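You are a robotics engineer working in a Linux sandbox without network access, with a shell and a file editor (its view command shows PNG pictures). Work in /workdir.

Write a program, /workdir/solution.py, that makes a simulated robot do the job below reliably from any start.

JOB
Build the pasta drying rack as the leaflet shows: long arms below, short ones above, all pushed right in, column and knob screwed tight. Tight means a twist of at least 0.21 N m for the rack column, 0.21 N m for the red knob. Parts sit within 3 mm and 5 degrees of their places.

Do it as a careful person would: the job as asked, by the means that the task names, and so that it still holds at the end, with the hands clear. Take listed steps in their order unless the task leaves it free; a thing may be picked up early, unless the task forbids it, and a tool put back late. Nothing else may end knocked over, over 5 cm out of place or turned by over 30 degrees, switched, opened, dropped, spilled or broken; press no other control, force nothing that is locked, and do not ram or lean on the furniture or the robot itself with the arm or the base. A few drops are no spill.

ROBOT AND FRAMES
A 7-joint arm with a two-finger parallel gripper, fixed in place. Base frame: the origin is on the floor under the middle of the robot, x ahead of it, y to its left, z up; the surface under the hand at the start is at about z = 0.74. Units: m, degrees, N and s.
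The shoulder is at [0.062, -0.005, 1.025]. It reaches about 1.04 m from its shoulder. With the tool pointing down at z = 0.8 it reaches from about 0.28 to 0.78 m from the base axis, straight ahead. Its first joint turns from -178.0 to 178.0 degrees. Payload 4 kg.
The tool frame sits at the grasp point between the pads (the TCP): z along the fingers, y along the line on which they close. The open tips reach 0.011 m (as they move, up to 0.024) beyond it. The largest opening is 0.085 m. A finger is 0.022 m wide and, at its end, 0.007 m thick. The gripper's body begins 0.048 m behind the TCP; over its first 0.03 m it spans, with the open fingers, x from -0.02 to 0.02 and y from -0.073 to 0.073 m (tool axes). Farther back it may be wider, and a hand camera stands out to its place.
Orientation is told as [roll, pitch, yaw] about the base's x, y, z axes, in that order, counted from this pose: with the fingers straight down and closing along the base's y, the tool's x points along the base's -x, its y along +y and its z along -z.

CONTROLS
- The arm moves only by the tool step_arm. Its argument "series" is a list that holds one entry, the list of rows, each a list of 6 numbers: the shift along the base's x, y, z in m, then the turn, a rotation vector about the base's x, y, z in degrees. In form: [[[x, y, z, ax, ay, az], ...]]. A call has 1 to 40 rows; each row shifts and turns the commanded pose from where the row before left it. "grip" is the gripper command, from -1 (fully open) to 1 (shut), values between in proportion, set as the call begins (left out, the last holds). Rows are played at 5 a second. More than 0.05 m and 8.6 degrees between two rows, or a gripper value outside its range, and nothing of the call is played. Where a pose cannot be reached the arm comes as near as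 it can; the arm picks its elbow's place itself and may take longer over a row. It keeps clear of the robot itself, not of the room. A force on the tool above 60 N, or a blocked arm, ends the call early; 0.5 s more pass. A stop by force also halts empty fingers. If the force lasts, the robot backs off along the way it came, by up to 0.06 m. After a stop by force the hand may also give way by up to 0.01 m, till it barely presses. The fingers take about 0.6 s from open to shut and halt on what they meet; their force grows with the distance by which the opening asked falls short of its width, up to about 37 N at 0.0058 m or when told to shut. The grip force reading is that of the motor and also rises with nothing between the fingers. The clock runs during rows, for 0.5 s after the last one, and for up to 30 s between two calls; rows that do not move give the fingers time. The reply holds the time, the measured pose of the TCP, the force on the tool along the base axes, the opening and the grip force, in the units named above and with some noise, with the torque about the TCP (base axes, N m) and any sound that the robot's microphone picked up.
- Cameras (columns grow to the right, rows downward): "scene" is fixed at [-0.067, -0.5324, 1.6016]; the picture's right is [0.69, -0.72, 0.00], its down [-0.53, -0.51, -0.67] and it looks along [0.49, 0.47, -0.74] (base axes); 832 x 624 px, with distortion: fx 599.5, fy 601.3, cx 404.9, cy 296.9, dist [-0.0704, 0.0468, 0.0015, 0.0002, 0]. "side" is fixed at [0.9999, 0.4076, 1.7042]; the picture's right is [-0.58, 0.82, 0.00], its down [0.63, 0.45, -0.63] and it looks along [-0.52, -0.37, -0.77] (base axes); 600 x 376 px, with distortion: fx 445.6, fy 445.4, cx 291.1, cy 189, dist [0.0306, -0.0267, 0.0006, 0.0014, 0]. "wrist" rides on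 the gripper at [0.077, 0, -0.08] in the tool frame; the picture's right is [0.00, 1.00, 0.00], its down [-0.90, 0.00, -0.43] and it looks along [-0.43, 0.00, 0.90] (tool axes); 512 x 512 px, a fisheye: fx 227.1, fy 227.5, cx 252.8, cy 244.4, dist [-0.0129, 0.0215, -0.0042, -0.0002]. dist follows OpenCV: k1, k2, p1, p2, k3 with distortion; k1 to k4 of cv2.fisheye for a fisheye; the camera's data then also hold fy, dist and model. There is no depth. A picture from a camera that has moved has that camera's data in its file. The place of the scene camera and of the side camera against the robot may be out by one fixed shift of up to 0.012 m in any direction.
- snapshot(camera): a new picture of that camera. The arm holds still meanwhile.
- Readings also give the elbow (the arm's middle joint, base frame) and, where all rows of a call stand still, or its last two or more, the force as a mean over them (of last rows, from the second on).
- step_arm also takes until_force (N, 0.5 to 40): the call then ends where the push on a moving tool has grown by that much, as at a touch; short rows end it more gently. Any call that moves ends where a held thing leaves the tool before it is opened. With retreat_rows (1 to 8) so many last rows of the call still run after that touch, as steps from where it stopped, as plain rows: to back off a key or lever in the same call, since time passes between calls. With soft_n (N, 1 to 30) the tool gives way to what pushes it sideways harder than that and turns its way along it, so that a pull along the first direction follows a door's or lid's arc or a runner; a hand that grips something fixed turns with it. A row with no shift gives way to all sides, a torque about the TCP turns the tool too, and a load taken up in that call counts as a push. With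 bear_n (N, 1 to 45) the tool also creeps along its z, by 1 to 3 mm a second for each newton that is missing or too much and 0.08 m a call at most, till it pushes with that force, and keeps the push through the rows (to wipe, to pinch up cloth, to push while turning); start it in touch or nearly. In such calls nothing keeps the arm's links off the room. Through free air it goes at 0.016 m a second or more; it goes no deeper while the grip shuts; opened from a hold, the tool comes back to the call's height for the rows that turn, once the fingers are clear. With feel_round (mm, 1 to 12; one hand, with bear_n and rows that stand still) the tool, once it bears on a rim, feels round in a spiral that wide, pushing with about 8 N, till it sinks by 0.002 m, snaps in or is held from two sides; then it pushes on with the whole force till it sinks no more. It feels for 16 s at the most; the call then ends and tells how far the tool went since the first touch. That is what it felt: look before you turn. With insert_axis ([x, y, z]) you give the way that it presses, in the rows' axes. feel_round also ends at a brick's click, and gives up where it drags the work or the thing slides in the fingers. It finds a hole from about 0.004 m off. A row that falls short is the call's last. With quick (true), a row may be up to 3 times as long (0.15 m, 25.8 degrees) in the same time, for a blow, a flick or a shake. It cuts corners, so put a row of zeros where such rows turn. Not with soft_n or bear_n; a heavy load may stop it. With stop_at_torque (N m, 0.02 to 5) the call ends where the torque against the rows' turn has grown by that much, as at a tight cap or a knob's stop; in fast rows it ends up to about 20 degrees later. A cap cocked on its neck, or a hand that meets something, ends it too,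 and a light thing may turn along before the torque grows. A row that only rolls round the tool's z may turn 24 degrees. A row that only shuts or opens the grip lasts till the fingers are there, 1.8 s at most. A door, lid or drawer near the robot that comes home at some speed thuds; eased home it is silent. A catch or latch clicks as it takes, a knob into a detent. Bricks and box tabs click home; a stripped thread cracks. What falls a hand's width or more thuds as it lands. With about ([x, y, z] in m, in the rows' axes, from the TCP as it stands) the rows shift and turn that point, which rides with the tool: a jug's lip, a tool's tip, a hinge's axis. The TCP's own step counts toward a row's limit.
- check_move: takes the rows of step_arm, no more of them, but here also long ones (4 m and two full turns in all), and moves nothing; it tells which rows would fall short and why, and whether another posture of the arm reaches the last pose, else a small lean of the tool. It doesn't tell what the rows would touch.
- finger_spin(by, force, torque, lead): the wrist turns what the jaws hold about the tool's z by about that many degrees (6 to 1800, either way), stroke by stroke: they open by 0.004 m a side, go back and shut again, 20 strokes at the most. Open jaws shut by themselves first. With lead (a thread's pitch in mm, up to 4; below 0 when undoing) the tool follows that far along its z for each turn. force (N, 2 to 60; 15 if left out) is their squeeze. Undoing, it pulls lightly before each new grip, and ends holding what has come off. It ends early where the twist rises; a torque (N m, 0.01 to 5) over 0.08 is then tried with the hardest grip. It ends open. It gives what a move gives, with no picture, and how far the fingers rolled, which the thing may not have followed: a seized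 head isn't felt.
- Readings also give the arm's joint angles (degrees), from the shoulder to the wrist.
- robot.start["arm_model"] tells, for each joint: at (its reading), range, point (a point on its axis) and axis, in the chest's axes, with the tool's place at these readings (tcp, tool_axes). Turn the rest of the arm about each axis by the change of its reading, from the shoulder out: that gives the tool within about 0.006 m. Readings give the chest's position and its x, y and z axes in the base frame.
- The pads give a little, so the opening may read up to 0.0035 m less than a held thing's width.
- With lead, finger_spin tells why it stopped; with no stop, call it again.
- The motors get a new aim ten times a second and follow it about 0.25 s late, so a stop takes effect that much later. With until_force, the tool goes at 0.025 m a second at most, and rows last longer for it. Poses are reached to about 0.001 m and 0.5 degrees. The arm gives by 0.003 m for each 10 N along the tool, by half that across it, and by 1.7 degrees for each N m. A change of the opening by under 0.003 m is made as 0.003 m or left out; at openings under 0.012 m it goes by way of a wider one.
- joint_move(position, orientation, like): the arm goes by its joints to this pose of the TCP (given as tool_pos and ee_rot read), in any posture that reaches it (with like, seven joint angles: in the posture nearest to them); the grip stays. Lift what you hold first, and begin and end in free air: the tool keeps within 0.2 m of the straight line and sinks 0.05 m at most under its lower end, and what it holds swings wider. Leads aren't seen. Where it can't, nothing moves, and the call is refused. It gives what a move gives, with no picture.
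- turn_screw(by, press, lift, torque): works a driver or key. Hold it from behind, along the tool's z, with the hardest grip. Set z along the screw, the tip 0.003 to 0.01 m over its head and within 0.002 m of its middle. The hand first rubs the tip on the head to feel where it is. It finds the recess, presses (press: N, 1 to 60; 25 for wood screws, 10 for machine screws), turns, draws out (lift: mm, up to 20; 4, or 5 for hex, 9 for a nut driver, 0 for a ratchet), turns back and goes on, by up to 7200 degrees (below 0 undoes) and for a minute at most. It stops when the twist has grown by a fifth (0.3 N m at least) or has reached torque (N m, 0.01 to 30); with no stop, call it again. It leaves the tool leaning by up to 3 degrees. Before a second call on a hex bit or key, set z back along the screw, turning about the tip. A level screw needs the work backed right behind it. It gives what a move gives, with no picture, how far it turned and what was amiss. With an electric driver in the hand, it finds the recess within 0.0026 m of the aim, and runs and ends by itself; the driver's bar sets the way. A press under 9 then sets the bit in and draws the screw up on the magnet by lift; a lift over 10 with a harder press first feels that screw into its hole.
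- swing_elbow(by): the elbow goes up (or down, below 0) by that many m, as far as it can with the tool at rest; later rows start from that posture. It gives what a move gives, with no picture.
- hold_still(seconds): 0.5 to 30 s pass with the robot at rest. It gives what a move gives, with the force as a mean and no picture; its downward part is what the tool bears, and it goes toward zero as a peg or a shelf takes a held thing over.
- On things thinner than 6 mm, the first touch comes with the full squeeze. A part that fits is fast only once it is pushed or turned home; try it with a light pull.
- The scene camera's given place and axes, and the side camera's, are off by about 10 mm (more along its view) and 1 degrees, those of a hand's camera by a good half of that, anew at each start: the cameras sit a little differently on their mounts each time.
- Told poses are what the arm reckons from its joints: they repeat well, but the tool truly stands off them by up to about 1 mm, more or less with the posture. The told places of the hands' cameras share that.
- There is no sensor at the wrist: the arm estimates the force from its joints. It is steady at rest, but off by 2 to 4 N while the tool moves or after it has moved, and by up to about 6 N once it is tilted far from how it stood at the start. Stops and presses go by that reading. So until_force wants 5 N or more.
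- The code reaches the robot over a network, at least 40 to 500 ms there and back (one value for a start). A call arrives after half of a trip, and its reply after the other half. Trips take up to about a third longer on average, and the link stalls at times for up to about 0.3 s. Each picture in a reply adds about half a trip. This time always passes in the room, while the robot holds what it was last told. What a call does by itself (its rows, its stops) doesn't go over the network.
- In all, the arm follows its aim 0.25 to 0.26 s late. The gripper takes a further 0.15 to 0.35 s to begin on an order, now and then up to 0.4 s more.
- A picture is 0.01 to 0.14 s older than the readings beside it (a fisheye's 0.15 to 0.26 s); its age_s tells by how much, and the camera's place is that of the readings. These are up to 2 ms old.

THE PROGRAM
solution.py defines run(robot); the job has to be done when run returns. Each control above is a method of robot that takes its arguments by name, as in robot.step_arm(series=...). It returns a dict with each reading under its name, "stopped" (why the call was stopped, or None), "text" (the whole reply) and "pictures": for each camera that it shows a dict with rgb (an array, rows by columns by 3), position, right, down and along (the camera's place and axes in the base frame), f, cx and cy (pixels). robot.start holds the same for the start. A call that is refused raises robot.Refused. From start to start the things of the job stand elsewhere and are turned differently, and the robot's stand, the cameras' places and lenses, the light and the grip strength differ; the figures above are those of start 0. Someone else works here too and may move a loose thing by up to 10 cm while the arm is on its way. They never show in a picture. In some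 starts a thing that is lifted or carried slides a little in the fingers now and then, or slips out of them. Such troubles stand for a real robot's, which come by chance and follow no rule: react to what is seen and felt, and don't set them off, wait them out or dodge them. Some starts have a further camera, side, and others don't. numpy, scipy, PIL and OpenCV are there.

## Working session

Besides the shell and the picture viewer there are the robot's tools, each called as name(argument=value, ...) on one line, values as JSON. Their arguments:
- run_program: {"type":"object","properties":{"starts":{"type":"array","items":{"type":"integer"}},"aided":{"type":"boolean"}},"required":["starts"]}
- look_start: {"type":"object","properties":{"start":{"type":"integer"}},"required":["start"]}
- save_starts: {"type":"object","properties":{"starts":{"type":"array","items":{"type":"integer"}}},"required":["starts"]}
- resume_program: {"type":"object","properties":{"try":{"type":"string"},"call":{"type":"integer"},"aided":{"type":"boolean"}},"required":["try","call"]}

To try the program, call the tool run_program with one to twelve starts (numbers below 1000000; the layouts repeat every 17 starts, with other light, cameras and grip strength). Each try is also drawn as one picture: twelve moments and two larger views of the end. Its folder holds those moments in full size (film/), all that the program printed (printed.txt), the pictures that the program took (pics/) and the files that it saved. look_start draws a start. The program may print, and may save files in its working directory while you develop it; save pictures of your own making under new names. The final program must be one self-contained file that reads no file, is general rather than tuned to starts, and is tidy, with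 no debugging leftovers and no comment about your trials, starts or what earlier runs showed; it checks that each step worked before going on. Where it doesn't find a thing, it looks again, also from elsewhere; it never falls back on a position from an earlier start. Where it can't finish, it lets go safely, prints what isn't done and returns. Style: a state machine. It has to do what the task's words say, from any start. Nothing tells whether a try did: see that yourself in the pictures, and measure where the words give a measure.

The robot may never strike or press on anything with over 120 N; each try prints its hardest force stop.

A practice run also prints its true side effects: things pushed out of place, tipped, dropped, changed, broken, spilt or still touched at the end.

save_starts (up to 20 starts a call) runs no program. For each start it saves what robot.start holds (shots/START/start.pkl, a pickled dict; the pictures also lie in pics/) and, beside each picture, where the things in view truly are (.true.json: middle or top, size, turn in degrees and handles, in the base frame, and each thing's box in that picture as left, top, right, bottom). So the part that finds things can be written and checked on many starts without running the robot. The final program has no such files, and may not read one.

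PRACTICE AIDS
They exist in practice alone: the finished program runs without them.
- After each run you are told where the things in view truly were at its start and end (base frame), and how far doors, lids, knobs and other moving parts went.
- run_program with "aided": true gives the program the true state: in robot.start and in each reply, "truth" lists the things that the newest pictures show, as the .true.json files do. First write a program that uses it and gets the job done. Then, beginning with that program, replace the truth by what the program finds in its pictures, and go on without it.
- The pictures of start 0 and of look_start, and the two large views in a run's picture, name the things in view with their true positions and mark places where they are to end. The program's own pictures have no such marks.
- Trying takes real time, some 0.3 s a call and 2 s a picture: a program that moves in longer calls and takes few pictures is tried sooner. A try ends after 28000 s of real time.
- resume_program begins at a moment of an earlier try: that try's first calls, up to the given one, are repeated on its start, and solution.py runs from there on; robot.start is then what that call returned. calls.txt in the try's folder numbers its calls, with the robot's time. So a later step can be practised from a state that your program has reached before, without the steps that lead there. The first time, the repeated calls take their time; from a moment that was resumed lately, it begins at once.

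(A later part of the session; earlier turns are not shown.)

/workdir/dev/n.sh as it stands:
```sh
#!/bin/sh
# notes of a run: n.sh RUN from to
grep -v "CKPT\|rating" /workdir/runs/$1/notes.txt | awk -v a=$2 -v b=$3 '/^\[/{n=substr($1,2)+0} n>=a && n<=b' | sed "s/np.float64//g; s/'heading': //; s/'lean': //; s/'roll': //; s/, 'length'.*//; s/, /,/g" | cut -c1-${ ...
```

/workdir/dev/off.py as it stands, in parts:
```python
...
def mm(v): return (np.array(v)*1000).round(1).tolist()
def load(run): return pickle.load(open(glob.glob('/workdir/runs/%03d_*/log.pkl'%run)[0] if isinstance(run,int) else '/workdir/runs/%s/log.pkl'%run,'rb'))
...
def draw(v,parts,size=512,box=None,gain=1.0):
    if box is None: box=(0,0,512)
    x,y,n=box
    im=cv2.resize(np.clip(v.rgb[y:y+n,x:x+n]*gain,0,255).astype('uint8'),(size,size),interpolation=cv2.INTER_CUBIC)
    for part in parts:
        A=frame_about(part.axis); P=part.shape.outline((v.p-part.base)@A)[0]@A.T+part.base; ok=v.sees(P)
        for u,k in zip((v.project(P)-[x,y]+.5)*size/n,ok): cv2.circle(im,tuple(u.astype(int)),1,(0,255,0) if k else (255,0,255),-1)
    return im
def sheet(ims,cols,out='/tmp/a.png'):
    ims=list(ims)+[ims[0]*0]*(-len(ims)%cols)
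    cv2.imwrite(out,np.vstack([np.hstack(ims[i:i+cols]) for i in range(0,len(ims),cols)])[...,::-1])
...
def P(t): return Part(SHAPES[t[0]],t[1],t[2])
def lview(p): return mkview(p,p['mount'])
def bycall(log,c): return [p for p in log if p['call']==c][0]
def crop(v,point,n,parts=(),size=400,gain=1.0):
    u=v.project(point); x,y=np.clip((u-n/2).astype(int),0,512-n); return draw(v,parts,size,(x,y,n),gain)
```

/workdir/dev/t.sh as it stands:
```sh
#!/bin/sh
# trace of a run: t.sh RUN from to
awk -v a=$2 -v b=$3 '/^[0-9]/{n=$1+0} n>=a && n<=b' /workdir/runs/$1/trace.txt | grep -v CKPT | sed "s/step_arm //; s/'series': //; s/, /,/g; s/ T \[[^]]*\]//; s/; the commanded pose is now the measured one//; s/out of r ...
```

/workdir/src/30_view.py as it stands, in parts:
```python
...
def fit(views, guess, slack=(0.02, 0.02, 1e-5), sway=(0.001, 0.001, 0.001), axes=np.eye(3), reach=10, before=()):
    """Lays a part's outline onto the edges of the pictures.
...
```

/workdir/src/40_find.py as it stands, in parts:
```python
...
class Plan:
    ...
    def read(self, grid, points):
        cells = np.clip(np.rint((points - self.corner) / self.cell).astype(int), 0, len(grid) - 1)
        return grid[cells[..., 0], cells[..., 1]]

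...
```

run_program(starts=[1,3,6], aided=true)

```text
start 1: the program ran to its end; ended at 346 s after 167 calls; force stops 0; side effects: none; picture: runs/026_start1/film.png
truly, at the start (base frame, m): marble foot middle [0.492, 0.412, 0.768], turned -80.0 degrees; dark foot collar middle [0.699, 0.102, 0.749], turned 42.0 degrees; large hub middle [0.533, 0.011, 0.752], turned -18.0 degrees; long rack arm middle [0.2, 0.678, 0.758], turned -79.0 degrees; long rack arm middle [0.208, 0.641, 0.758], turned -79.0 degrees; long rack arm middle [0.215, 0.604, 0.758], turned -79.0 degrees; long rack arm middle [0.223, 0.567, 0.758], turned -79.0 degrees; long rack arm middle [0.23, 0.529, 0.758], turned -79.0 degrees; long rack arm middle [0.238, 0.492, 0.758], turned -79.0 degrees; spacer sleeve middle [0.855, 0.289, 0.758], turned -39.0 degrees; small hub middle [0.645, 0.041, 0.752], turned -171.0 degrees; short rack arm middle [0.551, 0.216, 0.758], turned -16.0 degrees; short rack arm middle [0.588, 0.206, 0.758], turned -16.0 degrees; short rack arm middle [0.624, 0.195, 0.758], turned -16.0 degrees; short rack arm middle [0.661, 0.185, 0.758], turned -16.0 degrees; rack column middle [0.895, 0.144, 0.754], turned 87.0 degrees
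truly, at the end (base frame, m): marble foot middle [0.492, 0.412, 0.768], turned -80.0 degrees; dark foot collar middle [0.491, 0.412, 0.776], turned 81.0 degrees; large hub middle [0.533, 0.011, 0.752], turned -18.0 degrees; long rack arm middle [0.2, 0.678, 0.758], turned -79.0 degrees; long rack arm middle [0.208, 0.641, 0.758], turned -79.0 degrees; long rack arm middle [0.215, 0.604, 0.758], turned -79.0 degrees; long rack arm middle [0.223, 0.567, 0.758], turned -79.0 degrees; long rack arm middle [0.23, 0.529, 0.758], turned -79.0 degrees; long rack arm middle [0.238, 0.492, 0.758], turned -79.0 degrees; spacer sleeve middle [0.855, 0.289, 0.758], turned -39.0 degrees; small hub middle [0.645, 0.041, 0.752], turned -171.0 degrees; short rack arm middle [0.551, 0.216, 0.758], turned -16.0 degrees; short rack arm middle [0.588, 0.206, 0.758], turned -16.0 degrees; short rack arm middle [0.624, 0.195, 0.758], turned -16.0 degrees; short rack arm middle [0.661, 0.185, 0.758], turned -16.0 degrees; rack column middle [0.532, 0.596, 0.754], turned 47.0 degrees
Trouble: the column is nowhere to be seen.
Not done: column, large hub, long arm, spacer sleeve, small hub, short arm, red knob, and the final tightening.
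t 346.1 calls 167

start 3: the program ran to its end; ended at 1229 s after 445 calls; force stops 0; side effects: none; picture: runs/026_start3/film.png
truly, at the start (base frame, m): marble foot middle [0.397, 0.038, 0.768], turned -58.0 degrees; dark foot collar middle [0.596, -0.253, 0.749], turned -145.0 degrees; large hub middle [0.472, -0.208, 0.752], turned -26.0 degrees; long rack arm middle [0.316, 0.438, 0.758], turned -90.0 degrees; long rack arm middle [0.316, 0.4, 0.758], turned -90.0 degrees; long rack arm middle [0.316, 0.362, 0.758], turned -90.0 degrees; long rack arm middle [0.316, 0.324, 0.758], turned -90.0 degrees; long rack arm middle [0.316, 0.286, 0.758], turned -90.0 degrees; long rack arm middle [0.316, 0.248, 0.758], turned -90.0 degrees; spacer sleeve middle [0.359, -0.171, 0.758], turned -140.0 degrees; small hub middle [0.297, -0.434, 0.752], turned 3.0 degrees; short rack arm middle [0.293, -0.247, 0.758], turned -71.0 degrees; short rack arm middle [0.305, -0.283, 0.758], turned -71.0 degrees; short rack arm middle [0.317, -0.319, 0.758], turned -71.0 degrees; short rack arm middle [0.33, -0.355, 0.758], turned -71.0 degrees; rack column middle [0.626, -0.453, 0.754], turned -46.0 degrees
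truly, at the end (base frame, m): marble foot middle [0.397, 0.039, 0.768], turned -58.0 degrees; dark foot collar middle [0.396, 0.038, 0.776], turned -71.0 degrees; large hub middle [0.396, 0.039, 0.902], turned -84.0 degrees; long rack arm middle [0.407, -0.056, 0.899], turned -174.0 degrees; long rack arm middle [0.483, 0.001, 0.899], turned -114.0 degrees; long rack arm middle [0.473, 0.094, 0.899], turned -54.0 degrees; long rack arm middle [0.387, 0.133, 0.9], turned 5.0 degrees; long rack arm middle [0.31, 0.077, 0.899], turned 66.0 degrees; long rack arm middle [0.319, -0.017, 0.901], turned 126.0 degrees; spacer sleeve middle [0.396, 0.039, 0.932], turned -147.0 degrees; small hub middle [0.397, 0.039, 0.962], turned -27.0 degrees; short rack arm middle [0.337, 0.069, 0.96], turned -118.0 degrees; short rack arm middle [0.426, 0.098, 0.96], turned 154.0 degrees; short rack arm middle [0.455, 0.007, 0.96], turned 61.0 degrees; short rack arm middle [0.367, -0.02, 0.96], turned -27.0 degrees; rack column middle [0.397, 0.039, 0.885], turned 91.0 degrees
Trouble: the collar is not where it was seen.
The rack is built.
t 1228.7 calls 445

start 6: the program ran to its end; ended at 1317 s after 498 calls; force stops 0; side effects: none; picture: runs/026_start6/film.png
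truly, at the start (base frame, m): marble foot middle [0.358, 0.404, 0.768], turned -30.0 degrees; dark foot collar middle [0.701, 0.305, 0.749], turned -116.0 degrees; large hub middle [0.251, 0.274, 0.752], turned 94.0 degrees; long rack arm middle [0.169, 0.744, 0.758], turned -82.0 degrees; long rack arm middle [0.175, 0.706, 0.758], turned -82.0 degrees; long rack arm middle [0.18, 0.668, 0.758], turned -82.0 degrees; long rack arm middle [0.185, 0.631, 0.758], turned -82.0 degrees; long rack arm middle [0.191, 0.593, 0.758], turned -82.0 degrees; long rack arm middle [0.196, 0.556, 0.758], turned -82.0 degrees; spacer sleeve middle [0.569, 0.222, 0.758], turned -136.0 degrees; small hub middle [0.813, 0.272, 0.752], turned -139.0 degrees; short rack arm middle [0.429, 0.197, 0.758], turned -77.0 degrees; short rack arm middle [0.437, 0.16, 0.758], turned -77.0 degrees; short rack arm middle [0.446, 0.123, 0.758], turned -77.0 degrees; short rack arm middle [0.454, 0.086, 0.758], turned -77.0 degrees; rack column middle [0.659, 0.082, 0.754], turned -73.0 degrees
truly, at the end (base frame, m): marble foot middle [0.355, 0.407, 0.768], turned -34.0 degrees; dark foot collar middle [0.355, 0.407, 0.776], turned -119.0 degrees; large hub middle [0.355, 0.407, 0.902], turned -3.0 degrees; long rack arm middle [0.396, 0.322, 0.901], turned 26.0 degrees; long rack arm middle [0.449, 0.4, 0.9], turned 85.0 degrees; long rack arm middle [0.407, 0.486, 0.9], turned 146.0 degrees; long rack arm middle [0.313, 0.492, 0.899], turned -154.0 degrees; long rack arm middle [0.26, 0.414, 0.899], turned -95.0 degrees; long rack arm middle [0.302, 0.329, 0.9], turned 146.0 degrees; spacer sleeve middle [0.354, 0.407, 0.932], turned -114.0 degrees; small hub middle [0.355, 0.407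, 0.962], turned 148.0 degrees; short rack arm middle [0.391, 0.462, 0.96], turned 145.0 degrees; short rack arm middle [0.41, 0.371, 0.961], turned 57.0 degrees; short rack arm middle [0.318, 0.351, 0.96], turned -34.0 degrees; short rack arm middle [0.3, 0.443, 0.96], turned 57.0 degrees; rack column middle [0.355, 0.407, 0.885], turned 151.0 degrees
The rack is built.
t 1316.9 calls 498
```

```bash
cd /workdir; sh dev/n.sh 026_start1 0 900 170; sh dev/t.sh 026_start1 50 90 220
```

```text
[25] mount [-1.2,1.4,-13.9] [-0.13 -0.3   0.18] table [645.7,41.2,740.7] [0.96,0.91,0.96,0.94,0.94]
[25] found 17 wood 1.535286942869425
[25] take collar [699.5,102.6,749.7] {290,30,0.0
[28]  seen [0.4,-0.2,0.0] 0.93 0.21
[31]  gripped 0.0533 [0.1,0.5,0.8] [-0.35 -1.68  1.01]
[34]  foot [-1.9,-0.7,-0.0] 0.63
[34]  in hand [0.8,0.2,-0.4] [0.8,0.2,-0.4] 0.1 0.62 err ([-0.2,-0.2,-0.3],0) ([-0.5,0.2,-1.1],0)
[37]  lowered [0.8,-0.3,27.8] [1.47 0.33 4.1 ]
[40]  seated [1.0,-0.1,0.4] [-0.002  0.     1.   ] 0.81 err ([-0.9,0.2,-1.1],0)
[40] take column [894.0,96.6,755.7] {180,0,30
[43]  seen [-1.3,-0.8,-0.0] 0.93 1.28
[46]  gripped 0.0099 [-0.3,0.8,-0.4] [-0.63  0.61 -2.14]
[52] take column [786.4,10.8,755.7] {180,45,0
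[55]  seen [-0.3,0.5,-0.0] 0.92 1.26
[58]  gripped 0.0279 [0.3,-0.2,0.4] [-0.25 -0.03  0.33]
[62]  foot [0.8,1.6,-0.0] 0.64
[62]  in hand [6.6,-0.6,0.4] [3.4,-0.5,3.7] 2.5 0.69 err ([-1.2,1.9,-0.6],1) ([-1.7,1.8,4.4],1)
[65]  lowered [0.2,0.5,51.6] [0.58 1.67 8.35]
[68]  seated [0.1,-0.1,-8.9] [-0.001  0.     1.   ] 0.06 err ([40.1,184.3,-127.8],91)
[70]  seated [-0.2,-0.1,-5.8] [ 0.002 -0.001  1.   ] 0.06 err ([40.1,184.4,-130.9],91)
[72]  seated [-0.1,-0.2,5.0] [0.002 0.001 1.   ] 0.07 err ([40.0,184.3,-141.7],91)
[75]  seated [0.1,0.2,6.2] [0. 0. 1.] 0.05 err ([40.0,184.0,-142.9],91)
[82]  study column [241.5,484.1,758.3] [0.976 0.21  0.061] 0.41 0.48 err ([244.1,101.9,-7.2],91)
[86]  study column [668.2,179.3,757.6] [-0.279 -0.96  -0.005] 0.32 0.53 err ([-122.9,462.3,-3.4],91)
[90]  study column [544.8,222.0,756.6] [-0.279 -0.96   0.016] 0.36 0.75 err ([0.4,419.6,-3.4],91)
[106]  study column [208.2,662.0,780.1] [-0.981 -0.193  0.001] 0.31 0.09 err ([370.4,-56.8,-26.2],91)
[110]  study column [667.9,178.3,757.8] [ 0.268  0.963 -0.004] 0.35 0.57 err ([-148.7,371.9,-3.6],91)
[114]  study column [641.4,92.9,799.1] [0.024 0.011 1.   ] 0.22 0.05 err ([-110.5,502.6,-92.6],91)
[132]  study column [241.2,484.1,756.8] [0.979 0.202 0.018] 0.5 0.59 err ([244.2,102.3,-3.6],91)
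[136]  study column [543.1,215.4,757.0] [0.286 0.957 0.037] 0.35 0.65 err ([-24.7,335.2,-4.7],91)
[140]  study column [569.3,194.6,773.2] [-0.218 -0.971 -0.097] 0.25 0.1 err ([-26.9,447.5,-14.5],91)
[157]  study column [545.1,222.0,755.7] [-0.28  -0.96   0.013] 0.35 0.6 err ([0.2,419.6,-2.3],91)
[161]  study column [581.1,211.2,756.2] [-0.272 -0.962  0.035] 0.33 0.36 err ([-36.2,430.5,-3.9],91)
[165]  study column [606.7,197.6,778.6] [-0.276 -0.96   0.047] 0.33 0.09 err ([-61.7,444.0,-26.9],91)
[165] TROUBLE the column is nowhere to be seen
50 {(8,[0.4,0.3,-51.3,0,0,0.0]),'until_force': 7} -> t 124.4 [0.7684,0.0782,0.7741] [0,0.4,104.9] F [0.8,1.3,1.5] op 0.0099 38.8 q [3,75,-16,27,16,80,-86] 
51 {(1,[0,0,0,0,0,0.0]),'grip': 0.5317647058823529} -> t 125.6 [0.7682,0.0782,0.7731] [0,0.4,104.9] F [1.4,0.5,0.4] op 0.0201 0.0 q [3,75,-16,27,16,80,-86] 
52 {(5,[0,0,50,0.1,-0.1,0.1])} -> t 127.1 [0.7685,0.0785,0.8231] [0,0.4,104.9] F [0.7,1,0.7] op 0.0201 0.0 q [4,72,-16,22,16,86,-85] 
# rating 19.2
# take column [786.4,10.8,755.7] {'heading': 180,'lean': 45,'roll': 0,'length': 0.06,'width': 0.0275}
53 {(1,[0,0,0,0,0,0.0]),'grip': -0.0235294117647058} -> t 128.5 [0.7684,0.0785,0.823] [0,0.4,104.9] F [0.8,1.1,0.7] op 0.044 0.0 q [4,72,-16,22,16,86,-85] 
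54 {(10,[13.2,-49.2,-15.8,-43.3,-10.8,2.7])} -> t 131.1 [0.782,0.0289,0.8077] [0,45.1,105.1] F [-0.1,-1.2,-0.6] op 0.044 0.1 q [22,76,8,32,38,79,-105] 
55   pic 14
#  seen [-0.3,0.5,-0.0] 0.92 1.26
56 {(3,[-0.3,0.5,-10,0,0,-0.3])} -> t 132.4 [0.7813,0.0296,0.7978] [0,45.1,104.6] F [0.3,-1.5,-1.2] op 0.044 0.0 q [22,77,8,32,38,79,-105] 
57 {(6,[-0.1,0.4,-30.3,0,0,0.0]),'until_force': 12} -> t 134.6 [0.7814,0.0297,0.7677] [0,45.1,104.6] F [-0.3,-0.1,0.3] op 0.044 0.0 q [22,80,8,31,38,78,-107] 
58 {(1,[0,0,0,0,0,0.0]),'grip': 1.0} -> t 135.8 [0.7815,0.0298,0.7679] [-0.1,45.1,104.6] F [0,-0.1,0.3] op 0.0279 38.7 q [22,80,8,31,38,78,-107] 
#  gripped 0.0279 [0.3,-0.2,0.4] [-0.25 -0.03  0.33]
59 {(4,[0,0,40,0,0,0.0])} -> t 137.2 [0.781,0.0299,0.8072] [0,45.1,104.6] F [0.3,0.1,0.0] op 0.0279 38.8 q [21,76,6,31,40,80,-105] 
60 {(25,[-260.1,273.1,102,83.7,32.3,-13.4])} -> t 143.1 [0.5214,0.3032,0.9093] [0,-44.8,104.8] F [1,2.6,0.3] op 0.0279 38.7 q [-12,50,-39,87,-21,52,-78] 
61 swing_elbow {'by': 0.3} -> t 144.6 [0.5213,0.3033,0.9091] [0,-44.8,104.8] F [1.8,2.2,-0.1] op 0.0279 38.8 q [-2,45,-21,87,-36,57,-66] OOR: row 1
62   pic 15
#  foot [0.8,1.6,-0.0] 0.64
#  in hand [6.6,-0.6,0.4] [3.4,-0.5,3.7] 2.5 0.69 err ([-1.2,1.9,-0.6],1) ([-1.7,1.8,4.4],1)
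63 {(7,[-26.6,97.7,-10.4,2.5,0.7,0.2])} -> t 146.8 [0.4951,0.4009,0.8988] [0,-47.4,104.9] F [0.9,3,0.0] op 0.0279 38.9 q [6,48,-24,88,-41,49,-69] 
64 {(3,[0,0,-21,-0,0,-0.0])} -> t 147.9 [0.4949,0.4007,0.8779] [0,-47.4,105.0] F [1.2,2.5,0.9] op 0.0279 39.0 q [6,50,-24,88,-42,47,-66] 
65 {(5,[0,0,-13.2,0,0,0.0]),'until_force': 9} -> t 149.5 [0.4949,0.4013,0.8683] [-0.1,-47.6,105.1] F [0.6,1.8,8.3] op 0.0279 39.2 q [6,51,-24,89,-42,46,-65] 
#  lowered [0.2,0.5,51.6] [0.58 1.67 8.35]
66 {(1,[0,0,0,0,0,0.0]),'grip': -0.03294117647058825} -> t 151.1 [0.4948,0.4013,0.8684] [0,-47.4,105.0] F [1.2,2.5,2.7] op 0.0443 0.0 q [6,51,-24,89,-42,46,-65] 
67 {(6,[18.1,-67.6,20,0,0,0.0])} -> t 152.9 [0.5129,0.3327,0.8847] [0,-47.4,105.0] F [1.2,1.8,0.2] op 0.0443 0.1 q [-1,49,-23,89,-40,53,-63] 
68   pic 16
#  seated [0.1,-0.1,-8.9] [-0.001  0.     1.   ] 0.06 err ([40.1,184.3,-127.8],91)
69 {(20,[17.5,-32.6,24.3,2.8,73.9,-104.9])} -> t 157.8 [0.5303,0.3007,0.9087] [45.3,8.3,-29.1] F [1.3,0.8,-0.1] op 0.0443 0.1 q [8,32,-7,113,-81,33,-155] 
70   pic 17
#  seated [-0.2,-0.1,-5.8] [ 0.002 -0.001  1.   ] 0.06 err ([40.1,184.4,-130.9],91)
71 {(38,[-150.8,179.1,-36.7,-110,-93.1,154.7])} -> t 167.0 [0.3795,0.4794,0.8714] [24,39.2,168.7] F [-0.3,-1.6,-1.6] op 0.0443 0.1 q [74,63,-3,52,39,94,-103] 
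72   pic 18
#  seated [-0.1,-0.2,5.0] [0.002 0.001 1.   ] 0.07 err ([40,184.3,-141.7],91)
73 {(33,[122.4,-91.1,103.3,66,64.6,-9.8])} -> t 175.2 [0.502,0.3885,0.9753] [-6.3,-44.7,142.4] F [0.7,2.9,2.5] op 0.0443 0.0 q [8,57,-37,53,-14,86,-71] 
74 swing_elbow {'by': 0.3} -> t 177.1 [0.5021,0.3883,0.9753] [-6.3,-44.7,142.4] F [1.2,1.7,1.1] op 0.0443 0.0 q [20,53,-4,54,-38,93,-58] OOR: row 1
75   pic 19
#  seated [0.1,0.2,6.2] [0. 0. 1.] 0.05 err ([40,184,-142.9],91)
76 {(1,[0,0,0,0,0,0.0]),'grip': -1.0} -> t 178.5 [0.5023,0.3883,0.9754] [-6.3,-44.7,142.4] F [1.2,1.7,1.0] op 0.0853 0.1 q [20,53,-4,53,-38,93,-58] 
77 {(10,[-87.5,23.5,45.5,-20.2,-40,39.4])} -> t 181.1 [0.4148,0.4126,1.0215] [0.2,0,-180.0] F [-1,1.1,-0.6] op 0.0853 0.1 q [50,34,2,64,-1,82,-48] 
78   pic 20
79 {(9,[-230.2,66.6,-112.9,-21.5,3.2,39.8])} -> t 186.2 [0.1844,0.479,0.9077] [19.6,-10.2,-141.6] F [0.2,-0.8,0.0] op 0.0853 0.0 q [78,47,-5,64,11,89,-44] 
80   pic 21
81 {(10,[0.5,-41.4,-7.9,37.8,11.6,-43.2])} -> t 189.0 [0.1854,0.4377,0.8997] [-21.3,-4.4,-178.9] F [-0.9,0.5,1.1] op 0.0853 0.1 q [56,21,-12,117,-19,26,-50] 
82   pic 22
#  study column [241.5,484.1,758.3] [0.976 0.21  0.061] 0.41 0.48 err ([244.1,101.9,-7.2],91)
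83 {(15,[416.3,-269.7,-21.4,-14.6,-1.7,-1.2])} -> t 192.9 [0.6014,0.1679,0.8789] [-6.5,-2.8,179.2] F [-0.3,2.1,0.7] op 0.0853 0.0 q [13,44,-1,73,-7,64,-11] 
84   pic 23
85 {(9,[-27.2,-23.8,-26.5,-20.9,-20,40.5])} -> t 195.7 [0.5743,0.1441,0.8524] [19,11.1,-138.1] F [-1.3,0,-1.0] op 0.0853 0.0 q [29,34,7,105,24,27,-3] 
86   pic 24
#  study column [668.2,179.3,757.6] [-0.279 -0.96  -0.005] 0.32 0.53 err ([-122.9,462.3,-3.4],91)
87 {(9,[-59.8,47.2,65.4,15.8,38.5,-23.4])} -> t 198.5 [0.5146,0.1913,0.9177] [-13,-17.3,-157.8] F [1.1,2,0.5] op 0.0853 0.1 q [13,45,-6,67,-7,86,4] 
88   pic 25
89 {(11,[-54.9,-15.4,-30.4,-15.5,-35.8,43.8])} -> t 201.5 [0.4596,0.1757,0.8869] [21.7,5.2,-118.9] F [-1,0.4,-0.7] op 0.0853 0.0 q [37,22,2,119,35,30,-5] 
90   pic 26
#  study column [544.8,222,756.6] [-0.279 -0.96   0.016] 0.36 0.75 err ([0.4,419.6,-3.4],91)
```

View /workdir/runs/026_start3/film.png

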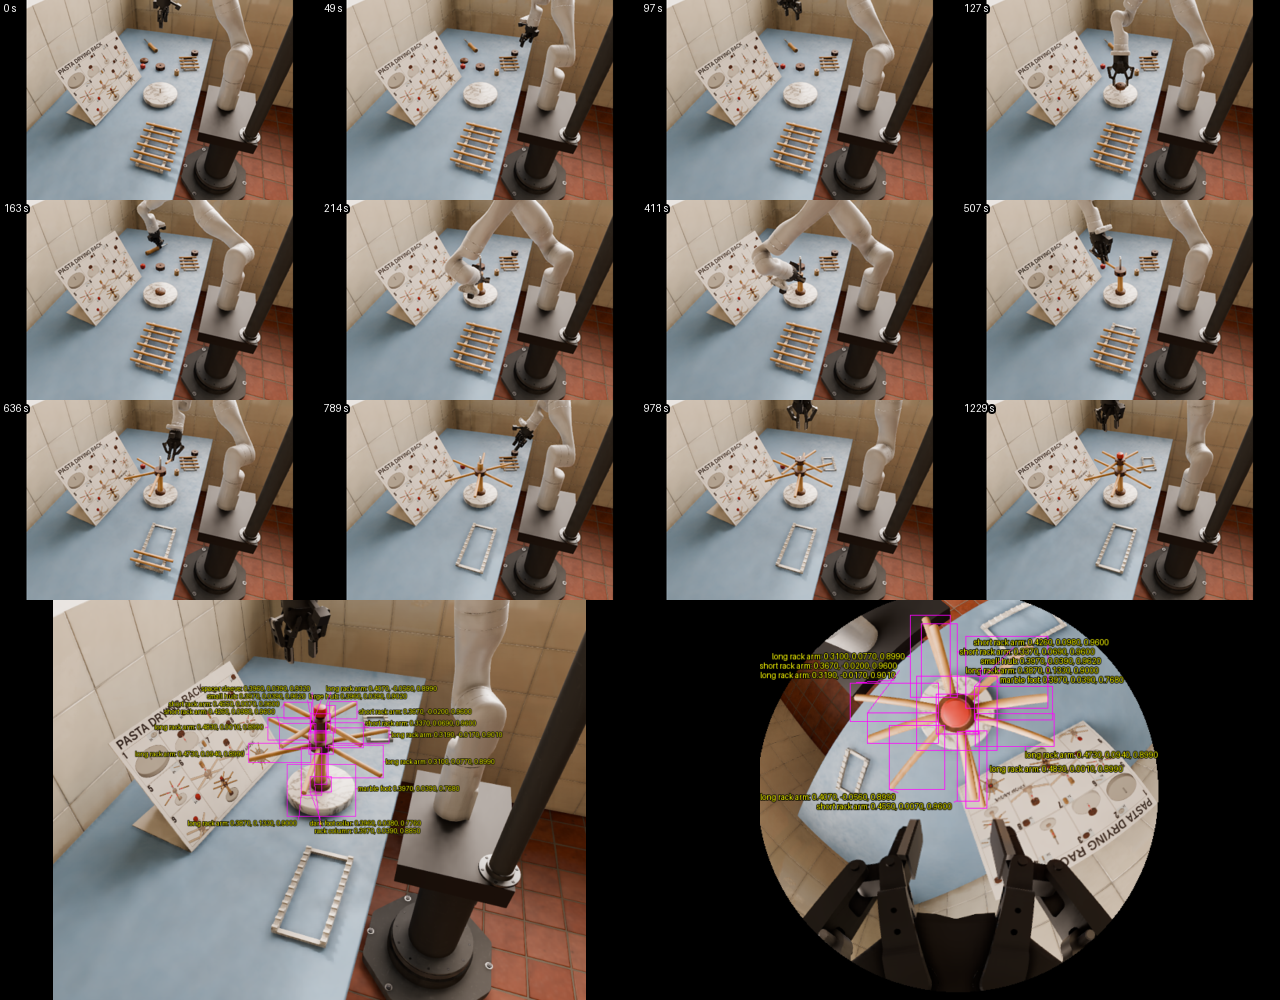

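```bash
cd /workdir; cat > /tmp/c1.py <<'EOF'
exec(open('/workdir/dev/off.py').read())
log=load('026_start1')
p=bycall(log,62); v=lview(p); was=P(p['load'])
rot=v.tool_rot
seen=fit([v], was, (0.004, 0.0007, 0.004), (0.3, 6.0, 0.3), rot, reach=24)
s2=fit([v], was, (0.004, 0.0007, 0.004), (0.3, 6.0, 0.3), rot, reach=6)
print(seen.support,s2.support,mm(seen.base-was.base),mm(s2.base-was.base),[t for t in p['truth'] if 'column' in t['name']])
ims=[crop(v,was.centre,300,[],500),crop(v,was.centre,300,[was],500),crop(v,was.centre,300,[seen],500)]
for c in (68,78,):
    ims.append(draw(lview(bycall(log,c)),[],500))
ims.append(draw(lview([p for p in log if p['call']>90][1]),[],500))
sheet(ims,3)
EOF
python3 /tmp/c1.py
```

```text
0.6905899836974526 0.8806684128516448 [1.7, -4.1, -4.9] [0.9, 0.3, -1.2] [{'name': 'rack column', 'centre': [0.517, 0.317, 0.937], 'size': [0.03, 0.03, 0.2], 'yaw': -47.0, 'tilt': 1, 'foot_top_z': [0.837, 1.037]}]
```

View /tmp/a.png

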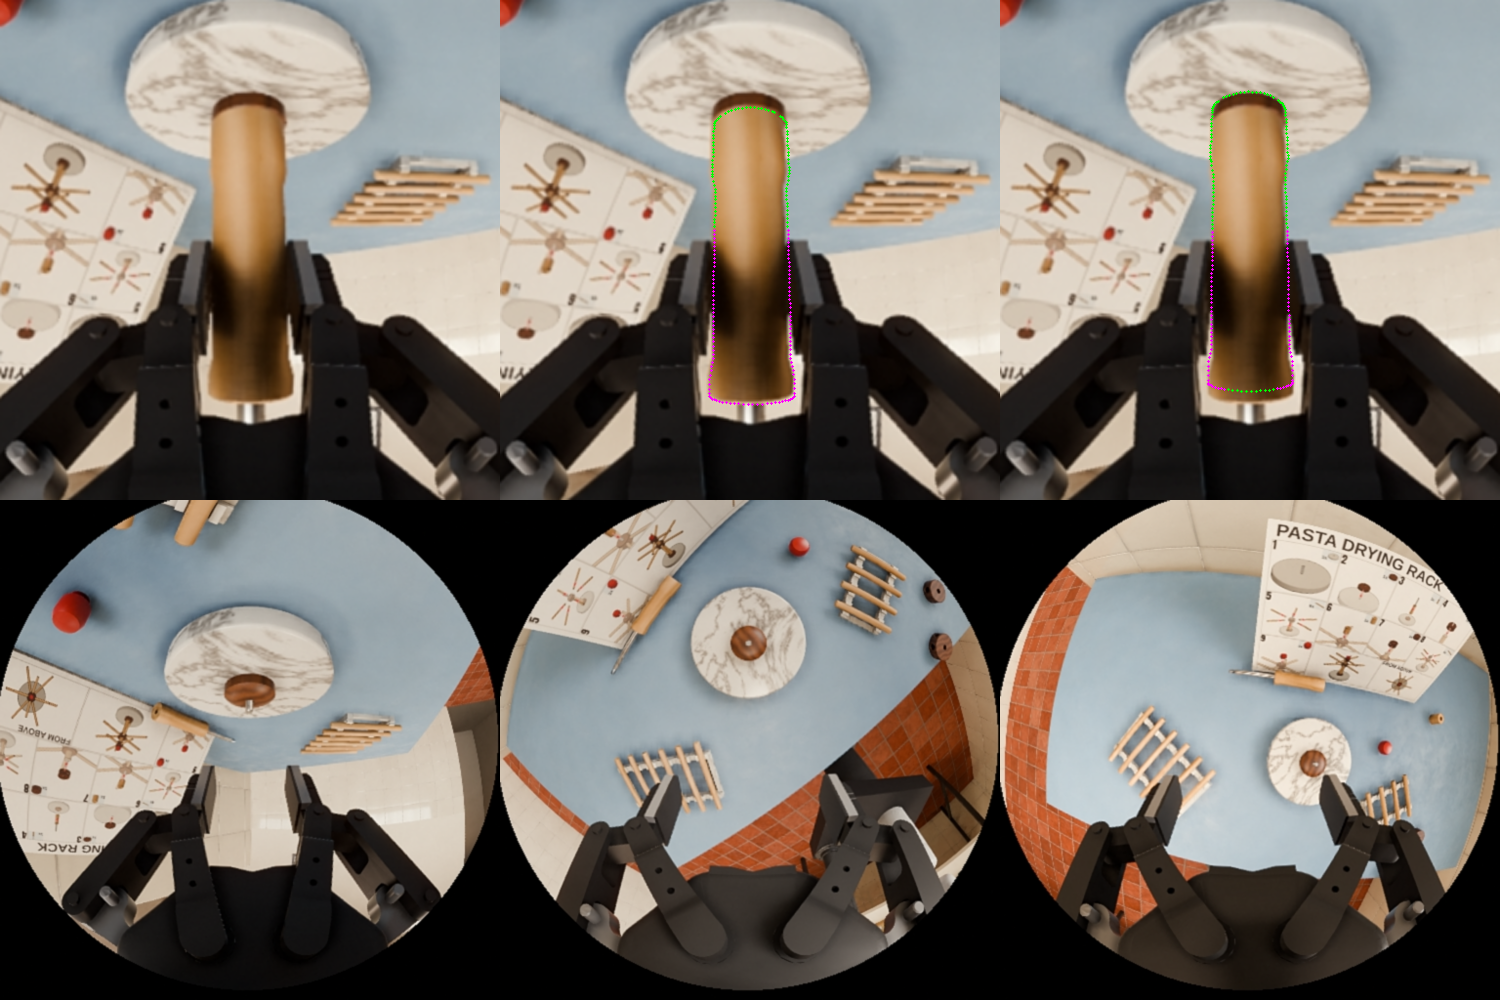

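```bash
cd /workdir; sh dev/n.sh 026_start3 0 900 210 | grep -v "gripped\|swung"
```

```text
[24] mount [0.9,-0.8,-0.6] [0.28 0.1  0.29] table [296.5,-433.7,740.1] [0.88,0.9,0.92,0.92,0.95]
[24] found 17 wood 1.3287570718675852
[24] take collar [596.1,-253.0,749.1] {60,30,0.0
[28]  seen [0.0,0.0,0.0] 0.0 0.06
[28] TROUBLE the collar is not where it was seen
[35]  study collar [634.2,-183.6,749.9] [ 0.    -0.009  1.   ] 0.97 0.3 err ([0.8,-0.4,-0.9],0)
[35] take collar [634.2,-183.6,749.9] {30,30,0.0
[38]  seen [0.3,0.1,0.0] 0.96 0.26
[45]  foot [1.1,-0.2,-0.0] 0.63
[45]  in hand [0.2,-0.7,0.1] [0.0,-0.7,0.1] 0.5 0.69 err ([-0.5,0.7,-0.5],0) ([0.2,0.7,-0.5],0)
[51]  lowered [0.4,0.8,27.5] [-0.46  2.57  7.14]
[54]  seated [-0.2,0.9,0.1] [-0.001 -0.002  1.   ] 0.76 err ([0.9,0.3,-0.2],0)
[54] take column [593.0,-418.3,755.1] {0,20,0
[58]  seen [-1.1,-0.2,-0.0] 0.82 1.46
[67] take column [581.8,-373.5,755.1] {180,45,0
[71]  seen [-3.8,1.2,-0.0] 0.95 1.4
[75]    route 278 1.0
[78]  foot [1.2,-2.6,-0.0] 0.52
[78]  in hand [5.1,0.2,-1.5] [3.5,0.1,0.1] 1.3 0.55 err ([0.4,-0.6,-1.1],0) ([0.3,-3.1,1.5],0)
[81]  lowered [0.1,-0.5,55.0] [-0.5  0.8  0.7]
[82]  felt [0.5,3.0,47.3] [-1.68  0.21  7.08]
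[85]  seated [0.0,-1.1,-1.1] [0.011 0.001 1.   ] 0.73 err ([-0.2,1.3,1.0],0)
[89]  spin {'mean force': [0.93,-0.89,0.2],'fingers rolled': 960.0,'strokes': 6} None 's rolled: 960.0\nstrokes: 6'
[90]  spin {'mean force': [-0.15,-1.13,0.24],'fingers rolled': 620.0,'strokes': 6} None 's rolled: 620.0\nstrokes: 6'
[91]  spin {'mean force': [-0.75,0.33,0.47],'fingers rolled': 108.0,'strokes': 4} it turns too hard,or the strokes slip,at about 0.16 N m 's rolled: 108.0\nstrokes: 4\nstopped: it turns too hard,or the strokes 
[96]  foot [1.5,-2.5,-0.0] 0.53
[96]  seated [-0.2,-1.5,-0.8] [0.01  0.002 1.   ] 0.74 err ([0.1,1.6,0.7],0)
[108]  twist [0.5,0.58,0.47,0.48,0.68,0.66,0.57,0.21] 0.07 0.45
[120]  twist [0.53,0.39,0.35,0.32,0.48,0.57,0.36,0.34] 0.03 0.32
[121] take large hub [471.9,-207.5,752.1] {80,40,0.0
[124]  seen [-0.3,-0.1,0.0] 0.95 0.26
[130]  foot [-0.6,-0.5,-0.0] 0.88
[130]  in hand [-0.1,-0.4,-0.1] [-0.1,-0.4,-0.1] 0.1 0.59 err ([-0.1,-0.5,0.5],0) ([0.3,-0.4,0.5],0)
[134]  lowered [-0.1,1.0,149.4] [ 0.54 -1.13  3.9 ]
[137]  seated [-0.7,1.1,-0.9] [-0.002 -0.001  1.   ] 0.69 err ([0.6,-0.8,0.8],0)
[137] take long arm [315.2,248.3,758.1] {180,20,12
[141]  seen [0.6,-0.7,-0.0] 0.9 1.09
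[148]  foot [0.4,0.4,-0.0] 0.8
[148]  far 13.3 0.99 -0.7
[150]  in hand [-0.1,-0.4,-1.1] [-0.6,-0.7,0.3] 0.5 0.91 err ([-1.1,0.3,-0.1],0,-0.8) ([-0.6,-0.3,-0.3],0,-0.3)
[150]  hub [0.1,-0.5,-0.2] [-0.3  0.3] 0.84 az err -0.7 err ([0.5,-0.3,0.1],0)
[154]  in 17.1 -2.0 True
[156]  in 16.1 -4.3 True
[160]  arm out by 0.1 droop -6.6 turn 0.3 0.94 err ([0.6,-0.3,-4.1],-3,-10.1)
[160] take long arm [314.6,286.1,758.1] {180,20,0
[164]  seen [1.0,-0.5,-0.0] 0.92 1.0
[171]  foot [0.1,0.8,-0.0] 0.8
[171]  far -1.1 1.01 -1.1
[173]  in hand [-0.6,-0.7,-0.3] [-0.7,-0.8,-0.2] 0.1 0.91 err ([-0.8,-0.0,0.4],-1,-1.6) ([-0.1,-0.8,0.4],-1,-1.5)
[173]  hub [0.5,0.2,0.1] [ 1.2 -0.8] 0.81 az err -1.1 err ([1.0,-0.5,-0.2],2)
[177]  in 17.0 -1.0 True
[179]  in 16.4 -1.4 True
[183]  arm out by -0.1 droop -8.5 turn 0.7 0.93 err ([0.6,0.9,-5.1],-4,-10.1)
[183] take long arm [315.5,323.9,758.1] {180,20,0
[187]  seen [-0.2,-0.4,-0.0] 0.92 1.02
[193]  foot [-0.5,1.0,-0.0] 0.78
[193]  far 0.8 1.04 -1.2
[195]  in hand [-0.7,-0.3,-0.1] [-0.5,-0.5,-0.4] 0.2 0.94 err ([-0.2,-0.2,0.3],0,0.3) ([0.4,-0.7,0.3],0,0.1)
[195]  hub [-0.0,0.4,0.1] [1.9 0.3] 0.86 az err -1.2 err ([1.0,-0.8,-0.2],2)
[201]  in 17.0 -0.7 True
[203]  in 16.6 -8.5 True
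[207]  arm out by 0.2 droop -6.7 turn 0.6 0.95 err ([0.8,0.8,-4.1],-3,-9.1)
[207] take long arm [315.1,362.0,758.1] {180,20,0
[210]  seen [0.2,-1.0,-0.0] 0.92 0.98
[218]  foot [-0.3,0.3,-0.0] 0.82
[218]  far 1.1 1.1 -0.9
[220]  in hand [0.3,-0.2,-0.6] [-0.1,-0.5,0.4] 0.4 0.9 err ([-0.9,-0.5,0.4],0,-0.1) ([-0.9,-0.8,0.3],0,0.3)
[220]  hub [0.1,-0.0,0.1] [2.  0.8] 0.81 az err -1.4 err ([0.9,-0.8,0.8],2)
[225]  in 16.8 -1.3 True
[227]  in 16.5 0.4 True
[231]  arm out by 0.1 droop -4.6 turn 0.3 0.93 err ([0.7,0.9,-2.1],-2,-5.1)
[231] take long arm [314.6,400.2,758.1] {180,20,0
[235]  seen [0.4,-1.0,-0.0] 0.97 1.13
[241]  foot [-0.6,0.4,-0.0] 0.8
[241]  far 0.8 1.08 -1.2
[243]  in hand [-0.6,-0.4,0.4] [-0.3,-0.5,-0.5] 0.3 0.87 err ([-0.3,0.2,-0.2],-1,0.7) ([0.1,-0.2,-0.0],-1,0.4)
[243]  hub [-0.3,0.0,0.1] [1.  1.7] 0.84 az err -1.2 err ([1.2,-0.9,-0.2],2)
[247]  in 16.9 -1.5 True
[249]  in 16.6 -0.1 True
[253]  arm out by 0.3 droop -4.9 turn 0.4 0.94 err ([0.6,0.1,-2.1],-2,-5.1)
[253] take long arm [312.5,436.9,758.1] {180,20,0
[256]  seen [2.1,0.5,-0.0] 0.91 1.1
[262]  foot [0.1,0.6,-0.0] 0.77
[262]  far 0.8 1.17 -0.2
[264]  in hand [-0.6,-0.5,-0.7] [-1.3,-0.5,1.3] 0.7 0.9 err ([-1.2,-0.0,0.3],0,-0.4) ([-0.5,-0.5,0.9],0,1.2)
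[264]  hub [-0.0,-1.0,-0.1] [0.1 0.6] 0.82 az err -0.2 err ([0.2,0.1,-0.0],0)
[270]  in 17.3 -7.1 True
[272]  in 17.7 -7.8 False
[277]  arm out by -0.3 droop -2.6 turn 0.4 0.97 err ([-1.0,1.4,-2.1],-2,-5.1)
[277] take spacer sleeve [358.2,-170.6,758.1] {100,40,0.0
[280]  seen [0.5,-0.8,0.0] 0.91 0.28
[286]  foot [-0.0,-1.4,-0.0] 0.89
[286]  in hand [0.3,-0.2,0.4] [-0.2,-0.2,-0.0] 1.0 0.77 err ([-0.1,0.2,-0.4],0) ([0.1,0.0,-0.3],0)
[292]  lowered [0.2,0.3,173.7] [1.6 1.3 3. ]
[295]  seated [-0.5,0.4,0.1] [-0.002 -0.006  1.   ] 0.49 err ([0.8,-0.2,-0.2],0)
[295] take small hub [296.7,-433.4,752.1] {20,30,0.0
[298]  seen [-0.2,-0.3,0.0] 0.94 0.26
[304]  foot [-0.3,0.8,-0.0] 0.85
[304]  in hand [-0.3,-0.4,0.6] [-0.2,-0.4,0.6] 0.3 0.75 err ([0.3,0.7,-0.3],0) ([0.7,0.6,0.4],0)
[309]  lowered [0.3,-0.1,209.1] [ 0.91 -0.04  2.66]
[312]  seated [-0.2,0.3,-0.6] [-0.001  0.002  1.   ] 0.53 err ([1.4,-0.2,0.5],0)
[312] take short arm [290.2,-247.4,758.1] {0,20,12
[315]  seen [2.1,0.6,-0.0] 0.72 1.41
[322]  foot [0.4,1.3,-0.0] 0.89
[322]  far 2.7 0.91 -0.6
[324]  in hand [1.2,-0.4,0.2] [0.6,-0.4,1.9] 0.9 0.88 err ([1.5,-0.5,0.2],0,-1.5) ([0.3,-0.9,0.9],0,0.1)
[324]  hub [-0.1,-0.1,-0.1] [0.2 0.5] 0.72 az err -0.1 err ([1.5,-0.0,0.1],0)
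[329]  in 16.5 -1.3 True
[331]  in 15.1 -6.4 True
[336]  arm out by 1.6 droop -4.1 turn 0.8 0.75 err ([2.7,1.2,-3.1],-4,-9.1)
[336] take short arm [303.0,-283.8,758.1] {0,20,0
[339]  seen [1.5,1.1,-0.0] 0.87 1.1
[346]  foot [0.5,1.3,-0.0] 0.89
[346]  far 1.1 0.92 0.8
[348]  in hand [0.3,-0.0,-0.2] [-0.2,-0.0,1.2] 0.7 0.84 err ([0.8,-0.6,-0.4],0,-0.4) ([0.6,-0.6,0.1],0,0.8)
[348]  hub [0.6,0.2,0.0] [ 2.2 -0.5] 0.72 az err 1.3 err ([0.9,-0.2,-0.1],2)
[351]  in 15.6 -1.1 True
[353]  in 15.4 -3.8 True
[357]  arm out by 1.4 droop -3.4 turn 0.6 0.75 err ([2.5,-0.2,-3.1],-4,-7.1)
[357] take short arm [315.4,-320.0,758.1] {0,20,0
[360]  seen [1.2,1.2,-0.0] 0.78 1.25
[366]  foot [-0.4,1.0,-0.0] 0.87
[366]  far -0.5 0.82 0.2
[368]  in hand [0.7,-0.5,-0.5] [-0.0,-0.5,1.5] 1.1 0.93 err ([0.9,-0.4,-0.0],-1,-0.1) ([0.3,-0.9,0.3],-1,1.3)
[368]  hub [-0.3,0.3,-0.1] [1.8 0.9] 0.7 az err 0.2 err ([1.2,-0.5,-0.0],2)
[374]  in 15.9 -0.9 True
[376]  in 19.1 -5.7 False
[382]  arm out by 1.8 droop -1.6 turn 0.4 0.8 err ([2.6,0.8,-2.1],-2,-4.1)
[382] take short arm [326.6,-356.5,758.1] {0,20,0
[385]  seen [2.3,1.8,-0.0] 0.77 1.3
[392]  foot [0.3,0.7,-0.0] 0.85
[392]  far 2.1 0.96 -0.1
[394]  in hand [0.4,-0.1,0.3] [0.6,0.0,-0.2] 0.3 0.87 err ([0.5,-0.2,-0.4],0,-0.3) ([0.0,-0.3,-0.5],0,-0.7)
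[394]  hub [-0.2,-0.4,-0.3] [-0.   0.4] 0.71 az err 0.4 err ([0.4,-0.1,0.2],0)
[400]  in 16.1 -0.2 True
[402]  in 16.3 -2.0 True
[406]  arm out by 1.1 droop -1.9 turn -0.0 0.84 err ([0.7,0.0,-2.1],-2,-4.1)
[409]  arms turned 0.0 true -1.2
[409]  arms turned -2.0 true 0.7
[409] take red knob [577.2,-178.4,753.6] {60,30,0.0
[413]  seen [-0.9,-0.7,-0.0] 0.96 2.22
[420]  foot [-0.1,1.0,-0.0] 0.9
[420]  in hand [0.3,-0.4,-0.4] [0.5,-0.4,-0.4] 0.3 0.99 err None None
[426]  lowered [0.3,-0.3,241.3] [0.67 0.14 3.62]
[429]  seated [0.3,0.4,-0.8] [-0.    -0.001  1.   ] 0.92 err None
[436]  spin {'mean force': [-0.48,-0.53,0.41],'fingers rolled': 880.0,'strokes': 6} None 's rolled: 880.0\nstrokes: 6'
[437]  spin {'mean force': [1.28,0.08,-1.42],'fingers rolled': 720.0,'strokes': 5} None 's rolled: 720.0\nstrokes: 5'
[438]  spin {'mean force': [0.46,-0.52,0.12],'fingers rolled': 578.0,'strokes': 6} the twist at the wrist rose to the torque asked for 's rolled: 578.0\nstrokes: 6\nstopped: the twist at the wrist rose to the t
[442]  seated [0.5,-0.2,-0.9] [ 0.001 -0.001  1.   ] 0.82 err None
[445]  arms turned -3.5 true 0.3
[445]  arms turned -4.0 true 0.7
```

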